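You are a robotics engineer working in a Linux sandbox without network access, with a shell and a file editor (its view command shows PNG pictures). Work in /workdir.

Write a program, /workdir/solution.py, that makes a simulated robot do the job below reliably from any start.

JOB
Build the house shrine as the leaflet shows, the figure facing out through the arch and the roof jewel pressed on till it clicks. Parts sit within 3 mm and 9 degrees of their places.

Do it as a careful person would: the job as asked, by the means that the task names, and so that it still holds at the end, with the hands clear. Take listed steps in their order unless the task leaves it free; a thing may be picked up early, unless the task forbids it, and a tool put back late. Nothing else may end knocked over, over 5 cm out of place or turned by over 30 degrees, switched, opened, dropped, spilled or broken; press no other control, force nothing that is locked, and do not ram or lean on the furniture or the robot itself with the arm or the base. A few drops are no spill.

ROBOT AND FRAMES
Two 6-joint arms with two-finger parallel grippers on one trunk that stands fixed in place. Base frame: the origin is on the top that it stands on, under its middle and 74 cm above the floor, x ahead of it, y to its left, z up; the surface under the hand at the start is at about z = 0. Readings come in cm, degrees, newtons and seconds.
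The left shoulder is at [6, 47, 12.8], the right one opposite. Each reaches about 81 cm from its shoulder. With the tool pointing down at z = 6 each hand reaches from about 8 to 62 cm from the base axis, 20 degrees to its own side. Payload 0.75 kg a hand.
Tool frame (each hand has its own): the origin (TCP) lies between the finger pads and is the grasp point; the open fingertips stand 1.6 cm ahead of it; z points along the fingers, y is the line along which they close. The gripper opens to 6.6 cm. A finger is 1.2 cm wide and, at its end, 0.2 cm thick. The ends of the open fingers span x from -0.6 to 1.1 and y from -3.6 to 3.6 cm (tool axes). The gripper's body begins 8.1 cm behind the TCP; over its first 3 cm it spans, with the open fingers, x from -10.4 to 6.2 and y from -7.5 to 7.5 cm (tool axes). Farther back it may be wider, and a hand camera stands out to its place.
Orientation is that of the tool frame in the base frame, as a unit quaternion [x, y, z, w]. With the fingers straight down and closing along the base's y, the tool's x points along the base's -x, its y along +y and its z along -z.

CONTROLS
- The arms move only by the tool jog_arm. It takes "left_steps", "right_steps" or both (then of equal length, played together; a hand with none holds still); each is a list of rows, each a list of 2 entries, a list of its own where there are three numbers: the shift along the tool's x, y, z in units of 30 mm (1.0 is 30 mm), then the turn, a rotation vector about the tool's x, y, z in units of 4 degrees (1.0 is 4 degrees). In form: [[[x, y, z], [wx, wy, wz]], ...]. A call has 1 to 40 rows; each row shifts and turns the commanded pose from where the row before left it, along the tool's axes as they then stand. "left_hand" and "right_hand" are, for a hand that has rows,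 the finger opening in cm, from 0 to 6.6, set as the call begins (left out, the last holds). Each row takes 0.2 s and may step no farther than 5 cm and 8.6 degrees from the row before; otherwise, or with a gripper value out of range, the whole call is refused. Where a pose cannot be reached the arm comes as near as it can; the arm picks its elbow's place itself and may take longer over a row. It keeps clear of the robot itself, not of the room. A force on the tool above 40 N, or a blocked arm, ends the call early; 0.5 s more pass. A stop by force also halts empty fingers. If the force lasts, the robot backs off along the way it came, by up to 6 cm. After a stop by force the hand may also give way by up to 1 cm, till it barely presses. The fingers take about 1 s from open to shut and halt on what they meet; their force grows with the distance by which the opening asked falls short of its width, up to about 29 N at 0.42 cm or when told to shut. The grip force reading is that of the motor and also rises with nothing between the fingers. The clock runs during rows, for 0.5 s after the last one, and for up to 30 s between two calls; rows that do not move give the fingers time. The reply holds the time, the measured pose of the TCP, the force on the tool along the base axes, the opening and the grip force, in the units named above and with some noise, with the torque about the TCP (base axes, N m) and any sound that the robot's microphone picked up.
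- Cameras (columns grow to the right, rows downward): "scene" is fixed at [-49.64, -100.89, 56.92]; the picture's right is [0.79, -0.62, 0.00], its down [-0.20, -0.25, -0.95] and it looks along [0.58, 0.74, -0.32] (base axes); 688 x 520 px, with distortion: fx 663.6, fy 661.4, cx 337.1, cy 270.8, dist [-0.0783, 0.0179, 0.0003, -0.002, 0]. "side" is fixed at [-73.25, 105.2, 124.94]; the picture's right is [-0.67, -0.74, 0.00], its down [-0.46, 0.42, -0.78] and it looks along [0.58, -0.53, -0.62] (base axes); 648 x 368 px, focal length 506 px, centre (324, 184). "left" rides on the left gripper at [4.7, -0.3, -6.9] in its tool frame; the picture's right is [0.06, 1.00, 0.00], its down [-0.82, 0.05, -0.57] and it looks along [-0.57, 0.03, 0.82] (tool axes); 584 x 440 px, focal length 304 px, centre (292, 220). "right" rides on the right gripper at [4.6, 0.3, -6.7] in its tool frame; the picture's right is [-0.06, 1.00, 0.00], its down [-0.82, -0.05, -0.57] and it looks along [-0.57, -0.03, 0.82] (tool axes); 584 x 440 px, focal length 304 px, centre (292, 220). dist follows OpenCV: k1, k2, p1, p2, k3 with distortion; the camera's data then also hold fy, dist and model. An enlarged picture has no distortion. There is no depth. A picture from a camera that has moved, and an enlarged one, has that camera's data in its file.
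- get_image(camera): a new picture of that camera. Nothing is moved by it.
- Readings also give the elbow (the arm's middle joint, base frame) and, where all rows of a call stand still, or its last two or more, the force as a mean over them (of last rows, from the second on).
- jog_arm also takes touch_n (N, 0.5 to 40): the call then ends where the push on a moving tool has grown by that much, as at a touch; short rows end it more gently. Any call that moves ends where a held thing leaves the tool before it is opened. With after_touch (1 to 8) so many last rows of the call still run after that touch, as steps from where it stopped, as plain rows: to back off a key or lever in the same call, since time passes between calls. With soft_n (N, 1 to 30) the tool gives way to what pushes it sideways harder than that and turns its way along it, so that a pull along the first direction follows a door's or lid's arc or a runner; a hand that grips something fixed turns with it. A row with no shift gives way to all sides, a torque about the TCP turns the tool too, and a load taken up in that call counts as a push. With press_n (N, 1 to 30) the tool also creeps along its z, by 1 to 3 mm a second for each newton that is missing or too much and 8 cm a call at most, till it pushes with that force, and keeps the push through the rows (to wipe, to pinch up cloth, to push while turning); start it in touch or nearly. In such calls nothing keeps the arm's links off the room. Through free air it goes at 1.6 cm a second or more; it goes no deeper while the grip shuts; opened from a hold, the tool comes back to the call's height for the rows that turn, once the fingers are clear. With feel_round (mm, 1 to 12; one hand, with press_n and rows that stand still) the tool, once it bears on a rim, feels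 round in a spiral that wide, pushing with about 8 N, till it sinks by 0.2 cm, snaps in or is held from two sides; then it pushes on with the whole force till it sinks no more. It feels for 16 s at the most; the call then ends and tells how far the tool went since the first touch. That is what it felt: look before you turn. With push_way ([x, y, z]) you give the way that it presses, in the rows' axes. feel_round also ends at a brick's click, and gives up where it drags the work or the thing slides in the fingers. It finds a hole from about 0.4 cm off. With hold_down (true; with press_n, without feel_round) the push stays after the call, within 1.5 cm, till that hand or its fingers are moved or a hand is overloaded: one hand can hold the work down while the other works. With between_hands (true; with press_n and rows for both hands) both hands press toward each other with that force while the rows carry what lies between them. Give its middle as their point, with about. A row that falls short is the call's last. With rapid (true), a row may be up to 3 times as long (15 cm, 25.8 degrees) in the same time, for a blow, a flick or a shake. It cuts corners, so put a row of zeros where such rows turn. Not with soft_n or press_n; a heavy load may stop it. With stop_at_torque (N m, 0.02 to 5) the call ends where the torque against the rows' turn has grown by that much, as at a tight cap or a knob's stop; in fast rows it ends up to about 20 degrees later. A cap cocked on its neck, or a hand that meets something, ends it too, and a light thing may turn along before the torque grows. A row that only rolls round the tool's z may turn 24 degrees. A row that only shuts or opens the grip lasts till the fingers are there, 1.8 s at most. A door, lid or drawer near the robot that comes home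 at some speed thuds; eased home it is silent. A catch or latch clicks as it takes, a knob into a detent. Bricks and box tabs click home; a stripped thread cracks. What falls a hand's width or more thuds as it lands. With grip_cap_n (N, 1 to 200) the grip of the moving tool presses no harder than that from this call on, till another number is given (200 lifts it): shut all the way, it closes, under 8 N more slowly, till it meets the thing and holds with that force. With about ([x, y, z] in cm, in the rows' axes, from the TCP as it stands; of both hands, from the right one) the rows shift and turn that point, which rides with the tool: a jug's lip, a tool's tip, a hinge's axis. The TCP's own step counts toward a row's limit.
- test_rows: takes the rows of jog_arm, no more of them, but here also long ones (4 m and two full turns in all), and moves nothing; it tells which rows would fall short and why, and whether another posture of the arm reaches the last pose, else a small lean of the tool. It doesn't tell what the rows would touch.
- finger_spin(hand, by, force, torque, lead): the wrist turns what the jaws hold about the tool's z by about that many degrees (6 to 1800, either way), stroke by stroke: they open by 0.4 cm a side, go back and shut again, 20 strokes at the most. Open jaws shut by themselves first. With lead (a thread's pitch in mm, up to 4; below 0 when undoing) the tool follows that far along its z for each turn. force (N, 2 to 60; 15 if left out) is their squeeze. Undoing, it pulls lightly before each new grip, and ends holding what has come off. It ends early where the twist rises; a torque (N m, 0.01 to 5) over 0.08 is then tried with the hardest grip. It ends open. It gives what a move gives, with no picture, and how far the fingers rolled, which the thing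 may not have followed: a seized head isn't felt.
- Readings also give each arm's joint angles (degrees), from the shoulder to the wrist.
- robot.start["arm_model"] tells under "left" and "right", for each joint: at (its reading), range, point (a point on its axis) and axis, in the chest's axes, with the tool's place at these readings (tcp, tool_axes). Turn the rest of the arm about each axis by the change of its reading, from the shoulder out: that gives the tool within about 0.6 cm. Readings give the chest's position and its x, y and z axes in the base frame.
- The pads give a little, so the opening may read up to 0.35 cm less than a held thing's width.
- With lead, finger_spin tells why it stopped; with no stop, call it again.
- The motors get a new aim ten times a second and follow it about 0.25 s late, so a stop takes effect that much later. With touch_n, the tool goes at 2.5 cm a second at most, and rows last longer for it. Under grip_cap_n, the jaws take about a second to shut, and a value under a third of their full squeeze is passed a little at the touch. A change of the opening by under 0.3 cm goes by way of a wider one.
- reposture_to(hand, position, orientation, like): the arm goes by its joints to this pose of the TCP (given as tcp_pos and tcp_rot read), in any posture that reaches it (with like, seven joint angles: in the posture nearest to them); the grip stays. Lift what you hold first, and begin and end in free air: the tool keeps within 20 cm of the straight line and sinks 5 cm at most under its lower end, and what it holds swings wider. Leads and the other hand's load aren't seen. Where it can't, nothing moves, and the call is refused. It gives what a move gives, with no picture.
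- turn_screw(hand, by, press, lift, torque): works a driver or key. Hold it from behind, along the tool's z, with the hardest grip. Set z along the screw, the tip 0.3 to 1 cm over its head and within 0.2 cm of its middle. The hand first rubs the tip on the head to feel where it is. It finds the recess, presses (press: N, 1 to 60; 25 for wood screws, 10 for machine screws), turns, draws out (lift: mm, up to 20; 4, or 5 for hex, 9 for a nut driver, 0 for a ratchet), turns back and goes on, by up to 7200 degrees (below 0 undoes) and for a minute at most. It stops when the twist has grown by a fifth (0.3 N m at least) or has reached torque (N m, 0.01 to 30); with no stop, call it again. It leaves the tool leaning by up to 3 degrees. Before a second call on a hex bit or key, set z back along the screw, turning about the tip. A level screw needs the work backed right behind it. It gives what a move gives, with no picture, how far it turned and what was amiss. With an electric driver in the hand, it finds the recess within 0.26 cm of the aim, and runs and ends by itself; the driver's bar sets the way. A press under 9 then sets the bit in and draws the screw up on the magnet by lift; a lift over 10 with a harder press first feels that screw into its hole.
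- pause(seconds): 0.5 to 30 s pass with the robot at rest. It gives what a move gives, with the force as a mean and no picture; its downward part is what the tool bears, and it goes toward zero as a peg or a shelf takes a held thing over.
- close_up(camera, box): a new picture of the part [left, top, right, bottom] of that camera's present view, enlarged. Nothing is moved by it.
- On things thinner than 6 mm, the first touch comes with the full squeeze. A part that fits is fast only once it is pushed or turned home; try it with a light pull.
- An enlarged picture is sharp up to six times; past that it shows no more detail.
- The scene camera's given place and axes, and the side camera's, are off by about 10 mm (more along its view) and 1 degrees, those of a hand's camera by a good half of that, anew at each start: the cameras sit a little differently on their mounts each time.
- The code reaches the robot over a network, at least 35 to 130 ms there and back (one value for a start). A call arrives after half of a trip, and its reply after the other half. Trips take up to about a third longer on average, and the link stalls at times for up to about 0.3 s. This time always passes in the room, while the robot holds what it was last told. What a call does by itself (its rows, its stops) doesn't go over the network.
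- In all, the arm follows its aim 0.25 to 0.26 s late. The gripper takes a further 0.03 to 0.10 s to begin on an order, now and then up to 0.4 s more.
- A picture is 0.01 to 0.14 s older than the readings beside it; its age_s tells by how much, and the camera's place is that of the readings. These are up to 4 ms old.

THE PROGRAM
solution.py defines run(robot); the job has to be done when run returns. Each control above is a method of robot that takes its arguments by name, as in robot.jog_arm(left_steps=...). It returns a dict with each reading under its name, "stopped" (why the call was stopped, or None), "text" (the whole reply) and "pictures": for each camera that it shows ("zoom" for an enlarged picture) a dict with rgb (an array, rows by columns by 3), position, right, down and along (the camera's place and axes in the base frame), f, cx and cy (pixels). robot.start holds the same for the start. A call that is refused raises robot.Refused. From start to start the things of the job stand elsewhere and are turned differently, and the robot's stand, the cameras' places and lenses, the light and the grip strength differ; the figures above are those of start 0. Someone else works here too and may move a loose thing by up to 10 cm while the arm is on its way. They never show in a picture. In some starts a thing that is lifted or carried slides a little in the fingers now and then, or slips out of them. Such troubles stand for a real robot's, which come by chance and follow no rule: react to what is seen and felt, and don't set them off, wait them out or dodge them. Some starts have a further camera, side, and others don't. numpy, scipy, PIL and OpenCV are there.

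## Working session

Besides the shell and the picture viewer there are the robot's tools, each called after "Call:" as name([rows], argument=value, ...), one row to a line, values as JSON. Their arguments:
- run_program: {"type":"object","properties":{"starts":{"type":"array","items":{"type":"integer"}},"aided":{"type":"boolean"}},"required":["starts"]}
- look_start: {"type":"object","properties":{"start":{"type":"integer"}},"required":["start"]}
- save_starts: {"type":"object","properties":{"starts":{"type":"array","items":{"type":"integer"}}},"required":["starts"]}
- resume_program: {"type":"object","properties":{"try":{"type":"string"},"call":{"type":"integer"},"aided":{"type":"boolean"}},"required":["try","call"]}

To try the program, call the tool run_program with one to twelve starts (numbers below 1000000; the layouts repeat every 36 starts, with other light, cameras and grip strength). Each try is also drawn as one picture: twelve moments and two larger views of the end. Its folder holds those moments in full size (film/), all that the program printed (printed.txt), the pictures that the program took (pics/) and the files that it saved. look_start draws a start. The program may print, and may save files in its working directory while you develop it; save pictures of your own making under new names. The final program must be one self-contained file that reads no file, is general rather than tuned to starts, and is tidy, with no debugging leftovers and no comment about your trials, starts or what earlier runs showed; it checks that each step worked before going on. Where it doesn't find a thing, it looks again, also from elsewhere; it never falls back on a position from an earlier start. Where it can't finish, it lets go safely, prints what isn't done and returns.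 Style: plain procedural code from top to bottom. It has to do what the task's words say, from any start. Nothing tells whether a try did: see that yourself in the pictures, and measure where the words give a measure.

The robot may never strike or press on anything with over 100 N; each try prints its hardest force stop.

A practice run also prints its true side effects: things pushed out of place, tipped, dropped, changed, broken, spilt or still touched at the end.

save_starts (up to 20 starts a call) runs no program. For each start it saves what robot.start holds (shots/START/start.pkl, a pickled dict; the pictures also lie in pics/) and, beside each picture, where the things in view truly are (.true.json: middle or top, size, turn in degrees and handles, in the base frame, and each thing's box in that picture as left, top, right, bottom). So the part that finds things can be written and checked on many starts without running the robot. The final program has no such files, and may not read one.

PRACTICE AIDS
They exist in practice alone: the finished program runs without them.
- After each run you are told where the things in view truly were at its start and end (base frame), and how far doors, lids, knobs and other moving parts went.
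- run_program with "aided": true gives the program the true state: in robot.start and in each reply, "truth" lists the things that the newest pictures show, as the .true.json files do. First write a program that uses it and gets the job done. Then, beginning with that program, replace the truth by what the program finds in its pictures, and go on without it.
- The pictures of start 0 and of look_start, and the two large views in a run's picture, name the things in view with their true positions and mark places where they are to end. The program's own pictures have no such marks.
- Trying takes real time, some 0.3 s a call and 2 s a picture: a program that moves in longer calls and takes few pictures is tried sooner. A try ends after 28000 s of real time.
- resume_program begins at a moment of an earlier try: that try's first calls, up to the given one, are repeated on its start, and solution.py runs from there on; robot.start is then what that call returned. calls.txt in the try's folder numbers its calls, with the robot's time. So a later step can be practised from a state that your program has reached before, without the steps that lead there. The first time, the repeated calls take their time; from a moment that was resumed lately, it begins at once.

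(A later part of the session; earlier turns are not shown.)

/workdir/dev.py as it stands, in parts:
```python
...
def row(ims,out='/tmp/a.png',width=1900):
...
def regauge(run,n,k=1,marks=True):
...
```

```bash
cd /workdir; grep -n "plain\|PANEL\|def panel\|GROOVE" src/d_models.py; sed -n '/===== plain/,/===== lattice 1/p' runs/040_start6032/trace.txt | sed 's/ sd \[[^]]*\]//; s/  */ /g' | cut -c1-190 | sed -n '111,175p' | grep -v "sink 13\|poise"; cat > t.py <<'EOF'
from dev import *
ims=[]
for n in (62,68):
    R,T,im=regauge('040_start6032',n,k=1.6)
    ims+=im[:-1] if n==62 else im
row(ims)
EOF
python t.py
```

```text
43:PANEL = [(3.7, 0), (3.95, 0.25), (3.95, 11.55), (3.7, 11.8)]
57:    plain=[sheet(PANEL, 0.25, 'brown')], lattice=[sheet(PANEL, 0.25, 'tan')],
58:    arch=[solid([(s * x, y, z) for x, z in PANEL + [(2.75, 0), (2.75, 11.8)] for y in (-0.25, 0.25)], 'gold') for s in (-1, 1)]
79:    plain=[(3.95, 0.25, 0, 11.8, 0)], lattice=[(3.95, 0.25, 0, 11.8, 0)], arch=[(3.95, 0.25, 0, 11.8, 0)],
87:    rack={'halo': flat(0, -8.92, 1), 'plain': flat(0, -4.38, 0.6), 'lattice 1': flat(0, 0.03, 0.6), 'arch': flat(0, 4.43, 0.6),
 988.8 #643 sink 11.55: 11.67 [ 0.07 -0.13 -0.19 -0.11 0.39] fz 5.3
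 988.8 #645 gauge 82 plain ++ OK 0.86 [0.85 0.88] moved [ 0.3 0.02 -0.01 0.01 -1.88 -0.02] off [ 0.2 -0.03 11.66 -0.21 -1.99 1.62] [-0.02 -0.02] [ 0.35 -0.11]
 988.8 #645 >> feed_panel False
 988.8 #645 >> insert False
 994.4 #650 gauge 83 plain ++ OK 0.88 [0.87 0.9 ] moved [ 0. -0.03 0. -0.22 -0.12 -0.03] off [ 0.34 -0.1 14.14 -0.42 -2.1 1.03] [-0.01 -0.04] [ 0.03 -0.05]
1008.3 #660 gauge 84 plain +++ OK 0.67 [0.88 0.42 0.89] moved [ 0.06 -0.02 0.08 0.14 0.01 -0.03] off [ 0.18 0.05 12.88 0.24 -0.21 -0.19] [-0.08 0.02] [0.01 0.02]
1011.6 #661 sink 12.70: 12.67 [-0.05 0.04 0.13 -0.22 -0.19] fz 0.9
1014.4 #662 sink 11.90: 11.86 [ 0.01 0. 0.34 -0.1 0.08] fz 1.8
1014.4 #664 gauge 85 plain ++ OK 0.77 [0.72 0.86] moved [ 0.22 0.01 0.08 0.05 -1.25 -0.04] off [ 0.23 0.01 11.92 0.4 -1.35 -0.61] [-0.12 -0.01] [0.04 0.06]
1017.1 #665 sink 11.71: 11.81 [-0.11 -0.1 0.36 -0.07 0.37] fz 7.1
1017.1 #667 gauge 86 plain ++ OK 0.79 [0.75 0.89] moved [ 0.56 0.05 -0.01 0.15 -3.12 -0.01] off [ 0.34 -0.03 11.77 0.5 -3.19 0.49] [-0.1 0.01] [ 0.24 -0.02]
1017.1 #667 >> feed_panel False
1017.1 #667 >> insert False
1020.1 #670 gauge 87 plain ++ OK 0.76 [0.73 0.82] moved [ 0.02 -0.05 0.12 -0.01 -0.38 0.15] off [ 0.49 -0.12 14.05 0.52 -3.57 -0.11] [-0.13 0.02] [0.03 0.09]
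1029.0 #677 gauge 88 plain ++ OK 0.77 [0.73 0.84] moved [ 0.03 0. 0. -0.08 0.02 0.02] off [-0. 0.11 12.98 -0.07 0.16 0.19] [-0.14 0. ] [0. 0.05]
1031.9 #678 sink 12.70: 12.66 [-0.08 0.05 -0.07 0.16 -0.03] fz 2.2
1034.7 #679 sink 11.90: 11.99 [-0.01 -0.14 -0.3 0.05 0.33] fz 6.2
1034.7 #681 gauge 89 plain ++ OK 0.79 [0.76 0.84] moved [ 0.12 -0.01 0. -0. -0.85 -0.07] off [ 0.08 -0.07 11.99 -0.31 -0.8 0.66] [-0.17 -0.05] [ 0.1 -0.05]
1034.7 #681 >> feed_panel False
1034.7 #681 >> insert False
1037.6 #682 the plain does not go into its seat
1047.5 #689 examined base [17.83 -4.87 -0.02] 178.0 2 share 0.90 suits 0.57
1060.5 #697 gauge 91 plain ++ OK 0.85 [0.89 0.8 ] moved [-0.33 -0. 0.3 -0.01 1.03 0.09] off [-0.34 -0.07 15.28 -0.19 1.29 -0.43] [-0.09 -0.05] [-0.02 -0. ]
1074.5 #707 gauge 92 plain +++ OK 0.84 [0.89 0.77 0.86] moved [ 0.14 -0.07 0.18 -0.36 -0.32 -0.17] off [ 0.18 -0. 12.93 -0.19 -0.29 -0.12] [-0.13 -0.02] [-0.01 0.03]
1077.8 #708 sink 12.70: 12.69 [ 0.07 0.01 -0.08 -0.06 0. ] fz 2.1
1080.6 #709 sink 11.90: 11.82 [ 0.09 -0.01 0.03 0.06 0.15] fz 1.4
1080.6 #711 gauge 93 plain ++ OK 0.80 [0.8 0.8] moved [ 0.06 0.04 0.03 0.03 -0.38 -0.06] off [ 0.14 0.03 11.84 0.05 -0.33 -0.33] [-0.12 -0.05] [-0. 0.06]
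1083.3 #712 sink 11.63: 11.46 [ 0.15 0.05 0.17 -0.32 0.21] fz 1.7
1083.3 #714 gauge 94 plain ++ OK 0.83 [0.83 0.83] moved [ 0.01 -0.03 -0.01 -0.03 0.05 -0.07] off [ 0.13 0.04 11.44 0.13 -0.28 -0.26] [-0.11 -0.06] [0.04 0.04]
1086.0 #715 sink 11.10: 10.97 [ 0.07 0.05 0.25 -0.17 0.16] fz 1.8
1087.6 #716 sink 10.65: 10.45 [ 0.07 -0.02 0.24 0.07 0.28] fz 1.2
1087.6 #718 gauge 95 plain ++ OK 0.82 [0.83 0.8 ] moved [ 0. 0.02 -0. 0. 0.08 -0. ] off [ 0.05 0.03 10.44 0.24 0.15 -0.58] [-0.11 -0.12] [0.02 0.05]
1090.5 #719 sink 9.15: 8.91 [0.08 0.09 0.47 0.15 0.22] fz 0.8
1090.5 #721 gauge 96 plain ++ OK 0.84 [0.83 0.85] moved [ 0.03 -0.05 -0.01 -0.1 0.01 -0.02] off [ 0.09 0.07 8.88 0.37 0.16 -0.38] [-0.11 -0.09] [0. 0.04]
1093.4 #722 sink 7.59: 7.52 [0.07 0.01 0.25 0.15 0.35] fz 1.0
1095.2 #723 sink 6.22: 6.11 [-0.07 -0.03 -0.08 0.13 0.05] fz 1.3
1097.0 #724 sink 4.81: 5.22 [-0.08 -0.08 -0.31 0.24 0.07] fz 0.7
1098.8 #725 sink 3.92: 4.20 [ 0.05 -0.05 -0.54 0.11 -0.01] fz 1.6
1100.6 #726 sink 2.90: 2.89 [ 0. -0.06 -0.2 0.11 -0.08] fz 1.4
1102.4 #727 sink 1.59: 1.51 [ 0.03 -0.01 0.03 -0.01 -0.15] fz 1.6
1104.2 #728 sink 0.70: 0.77 [-0.01 -0.03 0.03 -0.02 -0.13] fz 1.2
1104.2 #728 >> feed_panel True
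1105.8 #729 sink 0.37: 0.36 [ 0.01 0.04 0.14 -0.02 -0.12] fz 1.5
1107.3 #730 sink -0.04: 0.13 [ 0.02 0.01 0.14 -0.02 -0.11] fz 1.6
1108.9 #731 sink -0.27: 0.07 [-0.04 -0.29 -0.67 0.07 0.22] fz 12.2
1108.9 #733 gauge 97 plain ++ OK 0.62 [0.35 0.73] moved [-0.03 -0.06 -0.25 -0.06 0.19 0.39] off [-0.15 -0.26 -0.2 -0.73 0.26 1.78] [-0.01 -0.03] [ 0.01 -0.11]
1108.9 #733 >> insert True
1115.6 #738 gauge 98 plain ++ OK 0.60 [0.53 0.65] moved [ 0.01 -0.01 -0.15 -0.03 0.16 1.22] off [ 0.03 -0.04 -0.14 -0.03 0.16 0.38] [-0.05 -0.05] [-0. -0.02]
1115.6 #738 >> confirm True
1115.6 #738 CHECKPOINT plain cpu 136
1115.6 #738 ===== lattice 1
```

View /tmp/a.png

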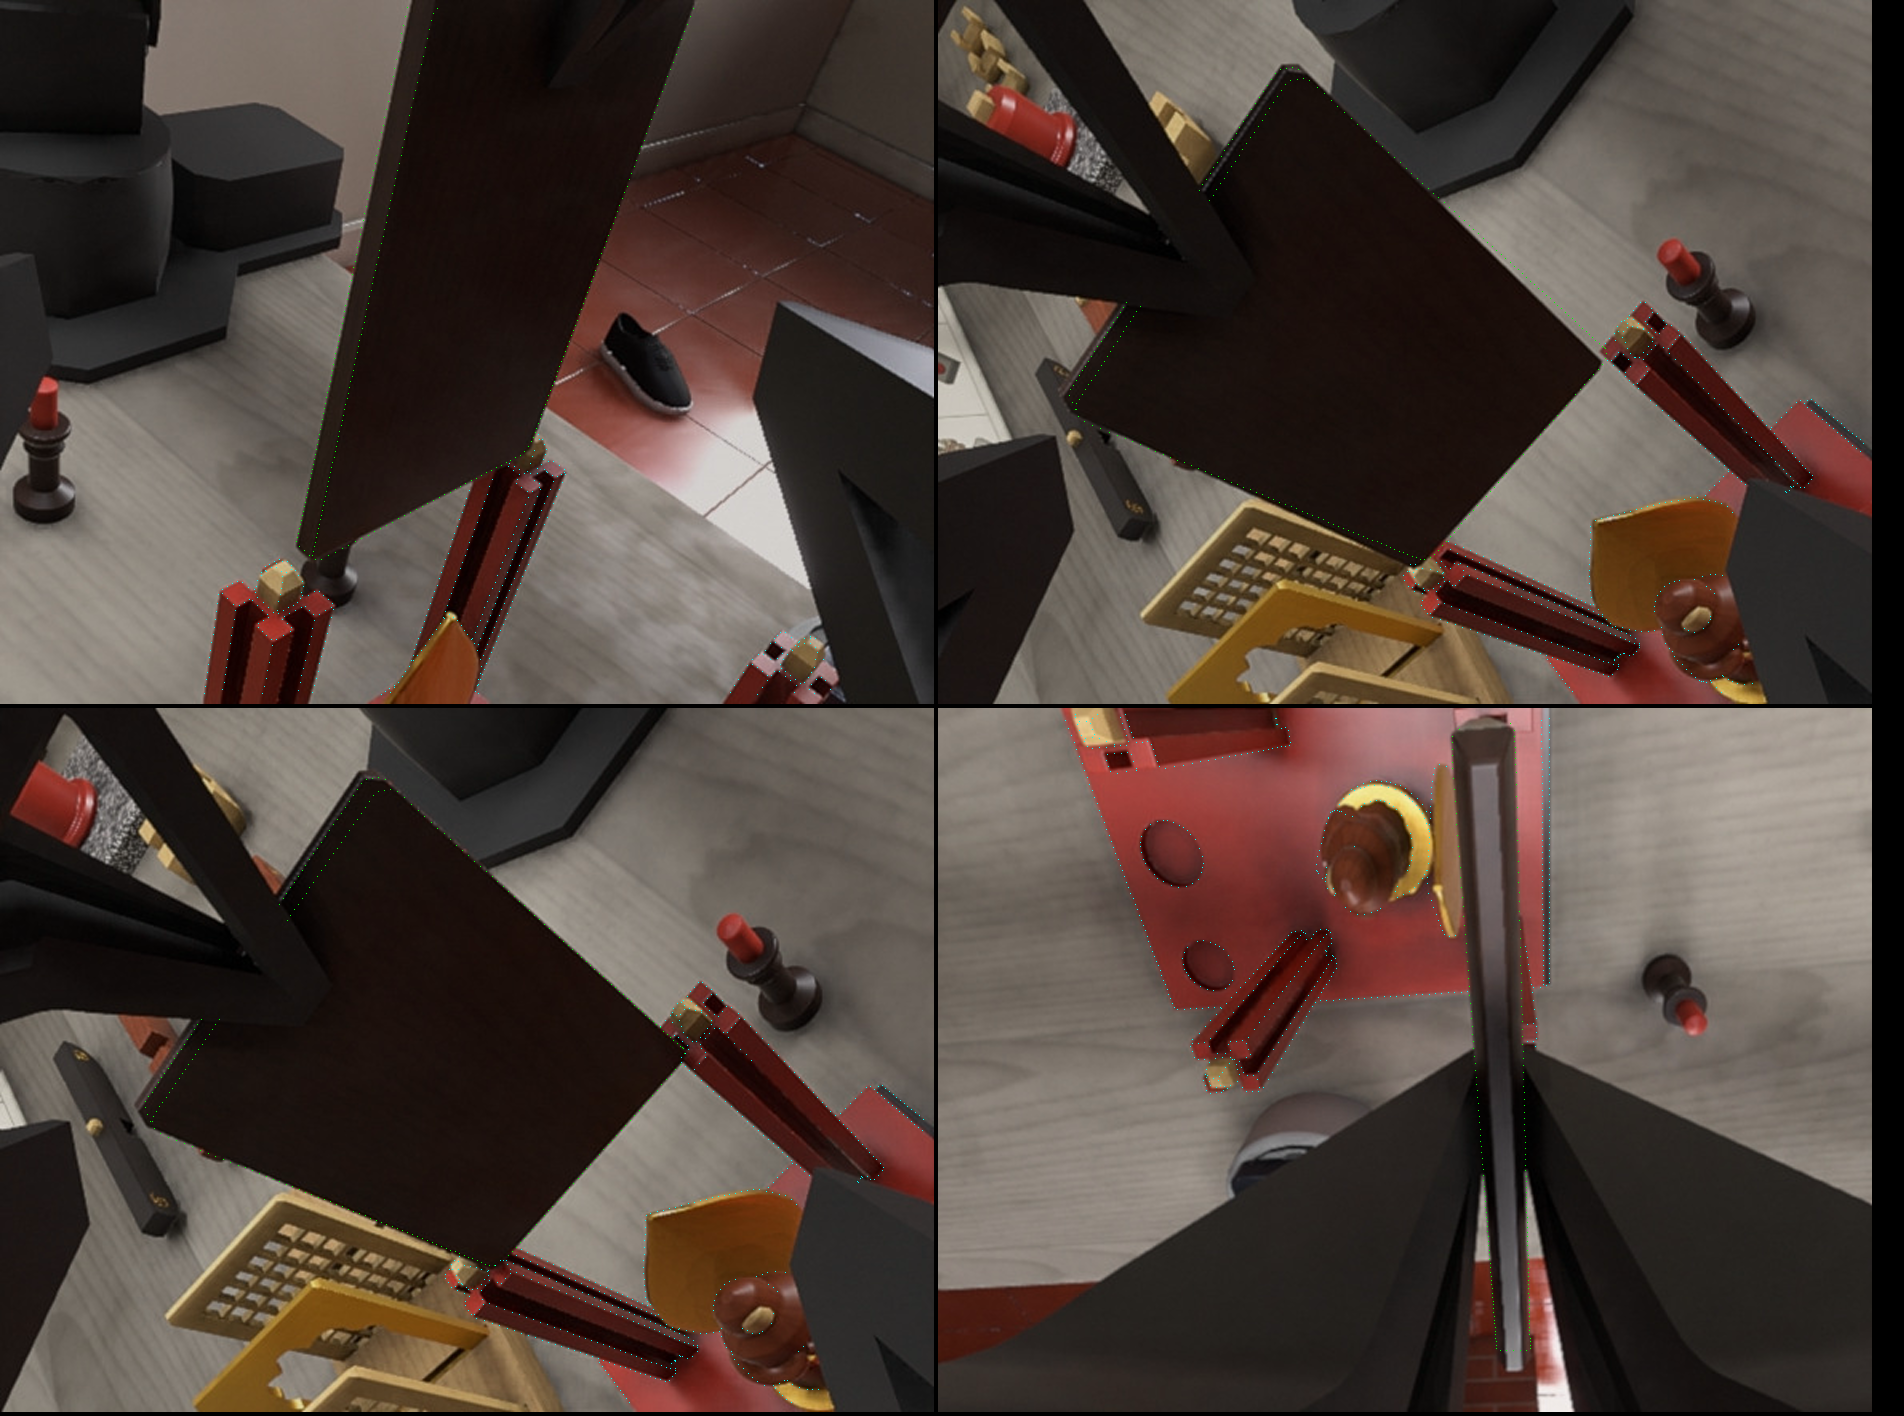

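```bash
cd /workdir && ls && wc -l src/*.py solution.py && ls runs | tail -20
```

```text
__pycache__
build.sh
dev.py
exp
layouts
layouts.py
mock.py
mont.py
pics
plan.py
plan2.py
runs
shots
show.py
solution.py
src
src_019
src_024
src_025
src_029
src_034
src_034b
src_035
src_038
src_039
src_040
src_old
start0
state_1057_578.pkl
t.py
t2.py
t3.py
tools_truth.py
tr.sh
verify.py
   133 src/a_geom.py
    63 src/b_kin.py
   306 src/c_vision.py
    90 src/d_models.py
   172 src/e_arm.py
   215 src/f_plan.py
   319 src/g_find.py
    98 src/h_learn.py
   217 src/i_grip.py
   320 src/j_handle.py
   312 src/k_build.py
    38 src/l_main.py
  2534 solution.py
  4817 total
038_start5052
038_start5055
038_start5057
038_start5061
039_start6012
039_start6016
039_start6020
039_start6028
039_start6030
039_start6034
039_start6036
039_start6037
040_start6025
040_start6032
040_start6040
040_start6041
040_start6043
040_start6044
040_start6046
040_start6047
```

```bash
cd /workdir && cat tr.sh && ./tr.sh 040_start6047 "===== post 2" | head -150
```

```text
#!/bin/bash
# tr.sh RUN [from-pattern] : compact trace
sed -n "/${2:-.}/,\$p" runs/$1/trace.txt | grep -v "sink\|poise\|CHECKP\|^  File\|^    \S\|^  *[~^]\|^$" | sed 's/ sd \[[^]]*\]//; s/  */ /g' | cut -c1-${3:-190}
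 589.9 #362 ===== post 2
 602.0 #369 sight 37 post 2 left True share 0.82 suits 0.62 [-0.07 0.04 0.03 0.05 0.21 0.01]
 611.4 #375 grasped post 2 left gap 1.7 33.3 tilt 24
 625.8 #382 gauge 38 post 2 +- OK 0.90 [0.93 0.86] moved [-0.16 -0.13 -0.02 -0.7 -0.29 -0.15] off [ 0.77 0.59 4.11 -0.41 -0.23 0.04]
 638.6 #392 gauge 39 post 2 +++ OK 0.95 [0.96 0.97 0.91] moved [0.11 0.02 0.06 0.15 0.14 0.14] off [ 0.06 0.03 1.91 0.41 0.16 -0.05]
 645.8 #397 gauge 40 post 2 ++ OK 0.96 [0.98 0.94] moved [-0.42 -0.03 0. 0.03 2.06 0.1 ] off [ 0.06 -0.19 1. 0.23 0.97 0.12]
 645.8 #397 >> insert False
 648.2 #400 gauge 41 post 2 ++ OK 0.95 [0.98 0.92] moved [ 0.01 0.03 -0.02 -0. 0.11 0.11] off [ 0.02 -0.04 2.85 0.28 1.15 0.53]
 656.6 #407 gauge 42 post 2 ++ OK 0.95 [0.99 0.89] moved [-0.02 0.03 -0. 0.08 0.01 0.09] off [ 0.03 -0.04 2.03 -0.02 0.02 -0.05]
 666.5 #414 gauge 43 post 2 ++ OK 0.95 [0.98 0.92] moved [-0.3 0.03 0.07 0.33 1.63 0.07] off [ 0.08 0.21 1. 0.63 0.74 -0.13]
 666.5 #414 >> insert False
 672.4 #419 gauge 44 post 2 +- OK 0.94 [0.94 0.94] moved [-0.12 0. -0.1 -0.06 -0.42 -0.01] off [ 0.07 0.25 3.18 0.68 0.22 -0.14]
 683.4 #427 gauge 45 post 2 +++ OK 0.95 [0.96 0.93 0.94] moved [ 0.09 0.02 0.08 0.04 0.25 -0.2 ] off [-0.06 -0.08 1.78 -0.13 0.81 -0.15]
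 695.3 #435 gauge 46 post 2 ++ OK 0.87 [0.84 0.91] moved [-0.28 0.01 0.01 -0.02 1.36 -0.09] off [-0.02 -0.04 0.07 0.01 1.18 -0.2 ]
 695.3 #435 >> insert True
 700.9 #440 gauge 47 post 2 +- OK 0.92 [0.92] moved [-0.01 0.02 -0.04 -0.16 0.16 -0.47] off [-0.01 0.02 -0.04 -0.16 0.16 -0.47]
 700.9 #440 >> confirm True
 700.9 #440 ===== post 3
 713.0 #447 sight 48 post 3 left True share 0.82 suits 0.62 [-0.01 -0. 0. -0.04 0.08 -0.03]
 724.0 #454 grasped post 3 left gap 1.73 33.1 tilt 12
 737.5 #461 gauge 49 post 3 ++ OK 0.92 [0.96 0.87] moved [ 0.07 0.02 0.11 0.11 0.08 -0.03] off [-0.59 -0.53 4.03 0.47 0.11 0.11]
 749.9 #470 gauge 50 post 3 +++ OK 0.74 [0.78 0.85 0.54] moved [-0.27 -0.05 -0.07 -0.23 0.46 -0.06] off [ 0.01 -0.02 2.08 -0.08 0.26 -0.08]
 758.7 #476 gauge 51 post 3 ++ OK 0.71 [0.84 0.55] moved [-0.56 0.02 -0.02 0.16 2.9 -0.04] off [ 0.08 -0.04 2.05 -0.15 0.28 0.08]
 758.7 #476 >> insert False
 761.3 #479 gauge 52 post 3 ++ OK 0.75 [0.9 0.59] moved [ 0.05 -0.11 -0.15 -0.32 -0.24 0.3 ] off [ 0.07 0.03 2.62 -0.08 0.29 0.4 ]
 767.6 #484 gauge 53 post 3 ++ OK 0.73 [0.85 0.58] moved [-0.08 -0.01 -0.01 0.09 0.37 0.07] off [0.03 0.01 1.95 0.25 0.53 0.29]
 774.8 #489 gauge 54 post 3 ++ OK 0.74 [0.86 0.58] moved [-0.42 0.06 0.01 0.19 2.02 -0.03] off [ 0.06 -0.04 1.94 -0.04 0.57 0.09]
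 774.8 #489 >> insert False
 780.5 #494 gauge 55 post 3 ++ OK 0.70 [0.77 0.61] moved [ 0.07 -0.01 0.03 -0.43 0.02 -0.68] off [ 0.2 0.03 2.92 -0.27 0.71 -0.5 ]
 794.6 #505 gauge 56 post 3 +++ OK 0.73 [0.79 0.78 0.59] moved [-0.19 -0.3 -0.04 -1.42 0.43 -0.29] off [ 0.15 -0.24 2.91 -1.85 -1.54 -0.22]
 797.7 #507 !! stopped in row 8 (left hand): the force on the tool passed its limit at 40 N (the readings []
 799.8 #507 the left arm was stopped: stopped in row 8 (left hand): the force on the tool passed its limit at 40 N (the readings are from after the stop); the commanded pose is now the measu
 831.7 #524 examined post 3 [19.6 -0.34 0.9 ] -155.1 2 share 0.47 suits 0.24
 840.3 #530 examined post 3 [21.27 0.18 1.6 ] -68.8 2 share 0.39 suits 0.21
 851.6 #536 examined post 3 [26.03 3.18 4.08] -78.3 2 share 0.17 suits 0.04
 882.9 #551 examined post 3 [14.14 -3.49 0.42] 131.7 2 share 0.27 suits 0.07
 895.3 #557 examined post 3 [14.29 -5.01 2.5 ] 45.6 2 share 0.34 suits 0.19
 906.4 #563 examined post 3 [14.14 -4.97 2.5 ] 95.0 2 share 0.22 suits 0.03
 942.0 #578 examined post 3 [18.82 -2.86 4.57] 24.2 2 share 0.98 suits 0.42
 953.2 #584 examined base [24.95 -4.87 -0.05] -66.5 2 share 0.94 suits 0.53
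 964.1 #591 sight 63 post 3 left True share 0.97 suits 0.75 [ 0.45 0.01 0.07 -0.01 0.05 -0.95]
 974.9 #598 grasped post 3 left gap 1.67 33.2 tilt 18
1027.9 #626 examined post 3 [ 8.24 13.13 0.72] -89.5 2 share 0.91 suits 0.43
1036.7 #631 sight 65 post 3 left True share 0.93 suits 0.26 [-0.02 0.09 0.11 0.01 -0.22 -0.09]
1047.4 #638 grasped post 3 left gap 1.68 32.6 tilt 40
1063.6 #646 gauge 66 post 3 ++ OK 0.93 [0.97 0.88] moved [-0.04 0.23 0.04 0.04 0.07 -0.16] off [-0.54 -0.54 3.78 0.1 0.05 -0.22]
1075.9 #655 gauge 67 post 3 +++ OK 0.92 [0.91 0.97 0.9 ] moved [0.02 0.02 0.05 0.03 0.01 0.07] off [-0.08 -0.08 2.05 -0.17 0.65 0.08]
1088.3 #663 gauge 68 post 3 ++ OK 0.93 [0.96 0.91] moved [-0.09 0.25 -0. 1.36 0.43 0.08] off [ 0.02 -0.02 -0.03 1.08 -0.29 0.37]
1088.3 #663 >> insert True
1095.1 #668 gauge 69 post 3 ++ OK 0.93 [0.98 0.87] moved [-0.01 -0.03 -0.03 0.04 -0.08 0.35] off [-0.01 -0.03 -0.03 0.04 -0.08 0.35]
1095.1 #668 >> confirm True
1095.1 #668 ===== post 4
1106.3 #675 sight 70 post 4 left True share 0.97 suits 0.73 [ 0.12 -0.03 -0.03 0.01 -0.33 0.06]
1117.4 #682 grasped post 4 left gap 1.73 32.8 tilt 24
1130.3 #689 gauge 71 post 4 ++ OK 0.95 [0.97 0.94] moved [-0.19 0.23 0.15 0.89 0.99 0.21] off [ 0.26 -0.48 4.12 1.32 1.14 0.13]
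1145.2 #699 gauge 72 post 4 +++ OK 0.88 [0.96 0.79 0.92] moved [ 0. -0.06 0.01 -0.16 -0.06 -0.05] off [ 0.04 -0.04 1.84 -0.16 -0.12 0.11]
1157.6 #707 gauge 73 post 4 ++ OK 0.82 [0.76 0.89] moved [-0.33 -0.01 -0.08 -0.18 1.71 -0. ] off [-0.06 0.07 -0.02 -0.2 0.86 0.15]
1157.6 #707 >> insert True
1163.6 #712 gauge 74 post 4 ++ OK 0.93 [0.92 0.94] moved [-0.01 0.03 0.02 -0.05 0.23 0.15] off [-0.01 0.03 0.02 -0.05 0.23 0.15]
1163.6 #712 >> confirm True
1163.6 #712 ===== plain
1174.2 #719 sight 75 plain right True share 0.57 suits 0.61 [-0.22 0.06 0.07 0.09 -0.06 -0.13]
1184.0 #725 grasped plain right gap 0.38 33.2 tilt 37
1198.3 #733 gauge 76 plain ++ OK 0.84 [0.93 0.72] moved [ 0.26 0.21 -0.21 -0.12 -0.11 0.18] off [ 0.49 0.29 14.48 -0.32 -0.49 0.75] [-0.03 0. ] [-0.01 -0.01]
1211.2 #743 gauge 77 plain +++ OK 0.76 [0.87 0.69 0.72] moved [0.13 0.01 0.18 0.01 0.18 0.11] off [ 0.11 -0.06 12.95 0.01 0.34 0.25] [-0.03 0.04] [-0.01 0.01]
1216.9 #747 gauge 78 plain ++ OK 0.72 [0.7 0.75] moved [0. 0.02 0.04 0.11 0.02 0.09] off [-0.02 -0.04 11.49 -0.1 -0.05 0.45] [-0.02 0.02] [ 0.03 -0.07]
1220.8 #751 gauge 79 plain ++ OK 0.78 [0.8 0.74] moved [0.01 0.01 0.04 0.04 0.09 0.02] off [-0.02 -0.03 10.71 -0.29 0.01 0.61] [-0.01 0.02] [ 0.03 -0.07]
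1223.5 #754 gauge 80 plain ++ OK 0.75 [0.72 0.8 ] moved [-0.01 0.02 -0.06 0.19 -0.16 -0.02] off [ 0.03 0.02 8.85 -0.07 -0.28 0.43] [-0.03 0.09] [ 0. -0.]
1236.9 #761 >> feed_panel True
1241.7 #766 gauge 81 plain ++ OK 0.66 [0.64 0.71] moved [-0. -0.12 -0.12 0.11 -0.49 0.05] off [-0.04 0.07 -0.14 0.54 0.02 -0.28] [-0.05 0.06] [0.01 0.05]
1241.7 #766 >> insert True
1247.5 #771 gauge 82 plain ++ OK 0.74 [0.59 0.87] moved [-0. -0.01 -0.07 0.46 0.29 -0.13] off [-0.01 0.02 -0.06 0.46 0.29 -0.1 ] [-0.05 0.03] [0.01 0.01]
1247.5 #771 >> confirm True
1247.5 #771 ===== lattice 1
1260.1 #778 sight 83 lattice 1 right True share 0.59 suits 0.74 [-0.03 0.15 -0.1 -0.22 -0.02 -0.86]
1269.7 #784 grasped lattice 1 right gap 0.42 33.1 tilt 25
1282.1 #791 gauge 84 lattice 1 ++ OK 0.80 [0.74 0.89] moved [ 0.2 -0.26 -0.14 -1.76 0.05 -0.04] off [ 0.36 -0.2 15.07 -1.11 -0.41 -0.34] [-0.04 0.03] [-0.02 0. ]
1297.1 #801 gauge 85 lattice 1 +++ OK 0.85 [0.73 0.98 0.86] moved [-0.04 0.12 -0.02 0.66 0.14 0.1 ] off [-0.01 0.25 12.75 0.79 0.17 -0.34] [-0.04 0.03] [ 0. -0.04]
1303.2 #805 gauge 86 lattice 1 ++ OK 0.93 [0.96 0.89] moved [ 0. 0.01 -0.02 0.09 -0.04 -0.02] off [ 0.1 0.12 11.9 0.34 -0.15 -0.06] [-0.01 0.03] [ 0.01 -0.04]
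1305.9 #808 gauge 87 lattice 1 ++ OK 0.94 [0.97 0.89] moved [ 0.03 0.01 0.01 0.06 0.03 -0.04] off [ 0.07 0.08 11.75 0.29 -0.12 0.1 ] [-0.01 0.07] [ 0. -0.03]
1310.2 #812 gauge 88 lattice 1 ++ OK 0.85 [0.85 0.85] moved [ 0.01 -0.04 -0.05 -0.04 -0.04 -0.01] off [ 0.08 0.11 11.27 0.37 -0.12 0.38] [-0.01 0.12] [-0.01 -0.04]
1314.3 #816 gauge 89 lattice 1 ++ OK 0.88 [0.89 0.86] moved [-0.02 -0.01 -0.01 -0.08 -0.01 0.01] off [ 0.04 0.07 10.33 0.04 -0.15 0.13] [-0.01 0.11] [-0.01 -0.04]
1317.2 #819 gauge 90 lattice 1 ++ OK 0.87 [0.88 0.85] moved [-0.02 0.01 0.01 0.03 0.06 -0.01] off [ 0.08 0.03 8.54 -0.26 -0.4 0.36] [0.01 0. ] [-0.02 -0.03]
1330.7 #826 >> feed_panel True
1338.7 #833 gauge 91 lattice 1 ++ OK 0.68 [0.53 0.85] moved [-0.06 -0.02 0.02 0.2 -0.07 0.02] off [-0.11 0.08 0.07 0.96 0.35 -0.2 ] [-0.19 0.11] [-0.08 0.02]
1338.7 #833 >> insert True
1344.7 #838 gauge 92 lattice 1 ++ OK 0.73 [0.48 0.93] moved [ 0. -0.05 0.09 0.03 0.23 -0.75] off [-0.09 -0.01 0.1 0.03 0.23 0.24] [-0.02 0.06] [-0.04 -0.02]
1344.7 #838 >> confirm True
1344.7 #838 ===== lattice 2
1357.2 #845 sight 93 lattice 2 right True share 0.57 suits 0.60 [-0.39 -0.37 -0.03 0.12 -0.02 0.2 ]
1367.0 #851 grasped lattice 2 right gap 0.41 32.5 tilt 12
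1384.2 #858 gauge 94 lattice 2 ++ OK 0.85 [0.89 0.8 ] moved [ 0.19 -0.24 0.23 -1.03 0.2 -0.13] off [ 0.15 -0.13 15.02 -1.01 -0.13 -0.45] [-0.02 0.05] [-0. 0.05]
1397.9 #868 gauge 95 lattice 2 +++ OK 0.88 [0.9 0.9 0.83] moved [-0.02 0.13 0.01 0.41 0.05 0.05] off [ 0.07 0.09 13.08 0.65 0.34 0.05] [-0.02 0.05] [-0.01 0.05]
1404.1 #872 gauge 96 lattice 2 ++ OK 0.87 [0.89 0.84] moved [ 0.01 -0. 0.02 0.04 -0.17 0.06] off [ 0.11 0.06 11.9 0.42 0. -0.08] [-0.01 0.02] [0. 0.04]
1406.8 #875 gauge 97 lattice 2 ++ OK 0.84 [0.87 0.81] moved [ 0.04 0.01 -0. 0.1 -0.12 0.03] off [ 0.09 0.02 11.6 0.39 -0.09 0.07] [0.03 0.05] [0.02 0.04]
1414.3 #881 gauge 98 lattice 2 ++ OK 0.85 [0.86 0.84] moved [-0.02 0.02 0. -0.03 -0.02 0.01] off [ 0.06 -0.01 10.87 0.14 -0.07 -0.17] [-0.03 0.05] [0.01 0.05]
1419.0 #885 gauge 99 lattice 2 ++ OK 0.84 [0.81 0.87] moved [-0.01 -0.02 -0.02 0.17 0.02 -0.02] off [ 0.02 0.01 8.79 0.22 0.11 -0.16] [-0.02 0.04] [-0.03 0.04]
1432.7 #892 >> feed_panel True
1435.9 #896 gauge 100 lattice 2 ++ OK 0.85 [0.69 0.93] moved [ 0.02 -0.08 0.05 -0.17 -0.54 -0.11] off [-0.01 -0.02 0.18 0.22 -0.3 -0.31] [-0.09 0.09] [-0.06 0.08]
1435.9 #896 >> insert True
1442.5 #901 gauge 101 lattice 2 ++ OK 0.80 [0.5 0.97] moved [-0. -0. -0.14 -0.06 0.04 -0.36] off [-0.05 0.02 -0.15 -0.06 0.04 -0.04] [-0.02 0.06] [-0.03 0.05]
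1442.5 #901 >> confirm True
1442.5 #901 ===== arch
1452.9 #908 sight 102 arch right True share 0.91 suits 0.67 [ 0.23 0.38 0.04 -0.61 -0.02 -0.3 ]
1463.9 #915 grasped arch right gap 0.38 32.7 tilt 12
1476.5 #922 gauge 103 arch ++ OK 0.87 [0.87 0.88] moved [ 0.19 0.14 0.2 -0.2 1. -0.12] off [ 0.38 0.35 15.57 0.77 1.17 -0.26] [-0.06 0.02] [-0.04 0.05]
1494.7 #933 gauge 104 arch +++ OK 0.84 [0.84 0.82 0.87] moved [ 0.08 0.02 0.02 -0.03 -0.24 0.07] off [ 0.1 0.06 12.78 0.55 -0.01 0.13] [-0.06 0.01] [-0.03 0.05]
1500.8 #937 gauge 105 arch ++ OK 0.80 [0.77 0.89] moved [ 0.01 0.01 0.01 -0.02 -0.01 -0.01] off [ 0.03 -0.01 11.61 0.08 -0.18 0.32] [-0.04 0.03] [-0.01 0.04]
1503.4 #940 gauge 106 arch ++ OK 0.79 [0.76 0.88] moved [ 0.01 0.01 -0.01 0. 0.02 0.02] off [ 0. -0.01 10.95 -0.01 -0.23 0.33] [-0.04 0.04] [-0.02 0.05]
1506.1 #943 gauge 107 arch ++ OK 0.73 [0.68 0.88] moved [-0.01 0.02 -0.04 -0.02 -0.05 0.02] off [ 0.04 -0.06 8.92 -0.53 -0.59 0.44] [-0.04 0.04] [-0.02 0.01]
1519.7 #950 >> feed_panel True
1526.0 #956 gauge 108 arch ++ OK 0.59 [0.46 0.77] moved [ 0.01 -0.15 0.05 -0.49 -0.28 0.04] off [-0.01 -0.01 0.07 -0.48 -0.1 1.13] [-0.2 0.12] [0.01 0.01]
1526.0 #956 >> insert True
1532.7 #961 gauge 109 arch ++ OK 0.67 [0.46 0.99] moved [ 0.03 0.01 -0.03 -0.09 0.06 1.12] off [-0.06 0.07 -0.03 -0.09 0.06 0.96] [-0.04 0.04] [ 0.01 -0.04]
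1532.7 #961 >> confirm True
1532.7 #961 ===== bowl
1545.9 #968 sight 110 bowl right True share 1.00 suits 0.04 [-0.18 -0.02 0.06 0. -0.01 0. ]
1554.1 #973 grasped bowl right gap 3.85 33.2 tilt 18
1568.2 #980 gauge 111 bowl ++ OK 0.98 [0.97 0.98] moved [-0.18 0.08 0.23 0.09 1.12 -0.13] off [ 0.2 0.23 3.91 1.27 0.63 -0. ]
1580.3 #989 gauge 112 bowl +++ OK 0.95 [0.94 0.94 0.95] moved [-0. 0.01 0.01 -0.01 0.04 -0.07] off [ 0.03 0.02 1.62 -1.37 -2.36 0. ]
1589.7 #995 gauge 113 bowl ++ OK 0.95 [0.88 0.98] moved [-0.01 -0.08 0.02 -1.51 -0.87 0.09] off [-0.03 0.05 -0.03 -0.37 0.58 0. ]
1589.7 #995 >> insert True
1595.5 #1000 gauge 114 bowl ++ OK 0.96 [0.91 1. ] moved [ 0. 0.02 -0.02 -0.36 0.14 -0. ] off [ 0. 0.02 -0.02 -0.36 0.14 0. ]
1595.5 #1000 >> confirm True
1595.5 #1000 ===== candlestick 1
1615.0 #1008 sight 115 candlestick 1 right True share 0.99 suits 0.57 [-0.07 -0.07 0.06 0.02 -0.18 -0.01]
1623.2 #1013 grasped candlestick 1 right gap 0.87 32.8 tilt 12
1637.5 #1020 gauge 116 candlestick 1 ++ OK 0.93 [0.9 0.96] moved [-0.05 -0.04 0.33 -0.2 0.62 -0.22] off [ 0.3 0.19 3.64 -0.05 -0.04 -0. ]
1652.0 #1029 gauge 117 candlestick 1 +++ OK 0.90 [0.93 0.86 0.9 ] moved [ 0.01 -0.03 0.04 -0.03 -0.07 0.07] off [ 0.11 0.06 1.48 -0.97 -1.58 -0. ]
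1659.6 #1034 gauge 118 candlestick 1 ++ OK 0.91 [0.88 0.93] moved [ 0.02 -0.09 0.01 -0.9 -0.29 0.11] off [ 0.01 0.02 0.06 -0.8 -0.25 -0. ]
1659.6 #1034 >> insert True
1665.4 #1039 gauge 119 candlestick 1 ++ OK 0.93 [0.89 0.99] moved [ 0.04 0.03 0.03 -0.15 -0.04 0. ] off [ 0.04 0.03 0.03 -0.15 -0.04 -0. ]
1665.4 #1039 >> confirm True
1665.4 #1039 ===== candlestick 2
1678.6 #1046 sight 120 candlestick 2 right True share 0.97 suits 0.50 [ 0.12 -0.2 0.04 -0.12 -0.2 0.03]
1686.8 #1051 grasped candlestick 2 right gap 0.85 33.4 tilt 11
1703.2 #1058 gauge 121 candlestick 2 ++ OK 0.97 [0.98 0.95] moved [ 0.02 -0.13 0.07 0.19 0.73 0.18] off [ 0.03 -0.03 3.59 0.35 0.74 0. ]
1714.8 #1067 gauge 122 candlestick 2 +++ OK 0.93 [0.96 0.96 0.88] moved [-0. 0.01 0.02 -0.15 -0.07 0.04] off [ 0.01 -0.03 1.53 -1.18 -1.23 0. ]
1725.5 #1074 gauge 123 candlestick 2 ++ OK 0.94 [0.92 0.95] moved [ 0.08 -0.24 -0.01 -2.57 -0.96 0.04] off [ 0.04 0.03 0.01 -1.51 -0.31 -0. ]
1725.5 #1074 >> insert True
1731.3 #1079 gauge 124 candlestick 2 ++ OK 0.95 [0.96 0.94] moved [ 0.03 0.04 -0.01 -0.18 0.03 0. ] off [ 0.03 0.04 -0.01 -0.18 0.03 -0. ]
1731.3 #1079 >> confirm True
1731.3 #1079 ===== lid
1741.2 #1086 sight 125 lid right True share 0.94 suits 0.76 [-0.05 0.06 0.02 0.02 -0.02 0. ]
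1749.4 #1091 grasped lid right gap 1.11 33.0 tilt 13
1761.5 #1098 gauge 126 lid ++ OK 0.94 [0.94 0.93] moved [ 0.01 -0.06 0.27 -0.98 0.62 0.15] off [ 0.11 -0.02 3.9 -0.7 0.17 -0. ]
1774.8 #1107 gauge 127 lid +++ OK 0.96 [0.96 0.98 0.93] moved [ 0. -0. -0. -0.11 -0.12 -0.04] off [-0.01 0.04 1.54 -1.19 -1.89 0. ]
1784.1 #1113 gauge 128 lid ++ OK 0.93 [0.92 0.94] moved [-0. -0.13 0.03 -2.21 -0.57 0.04] off [ 0.02 0.07 -0.03 -1.69 -0.18 0. ]
1784.1 #1113 >> insert True
1790.3 #1118 gauge 129 lid ++ OK 0.90 [0.88 0.91] moved [ 0.04 -0.07 -0.03 0.03 0.08 0. ] off [ 0.01 -0. -0.01 0.03 0.08 0. ]
```

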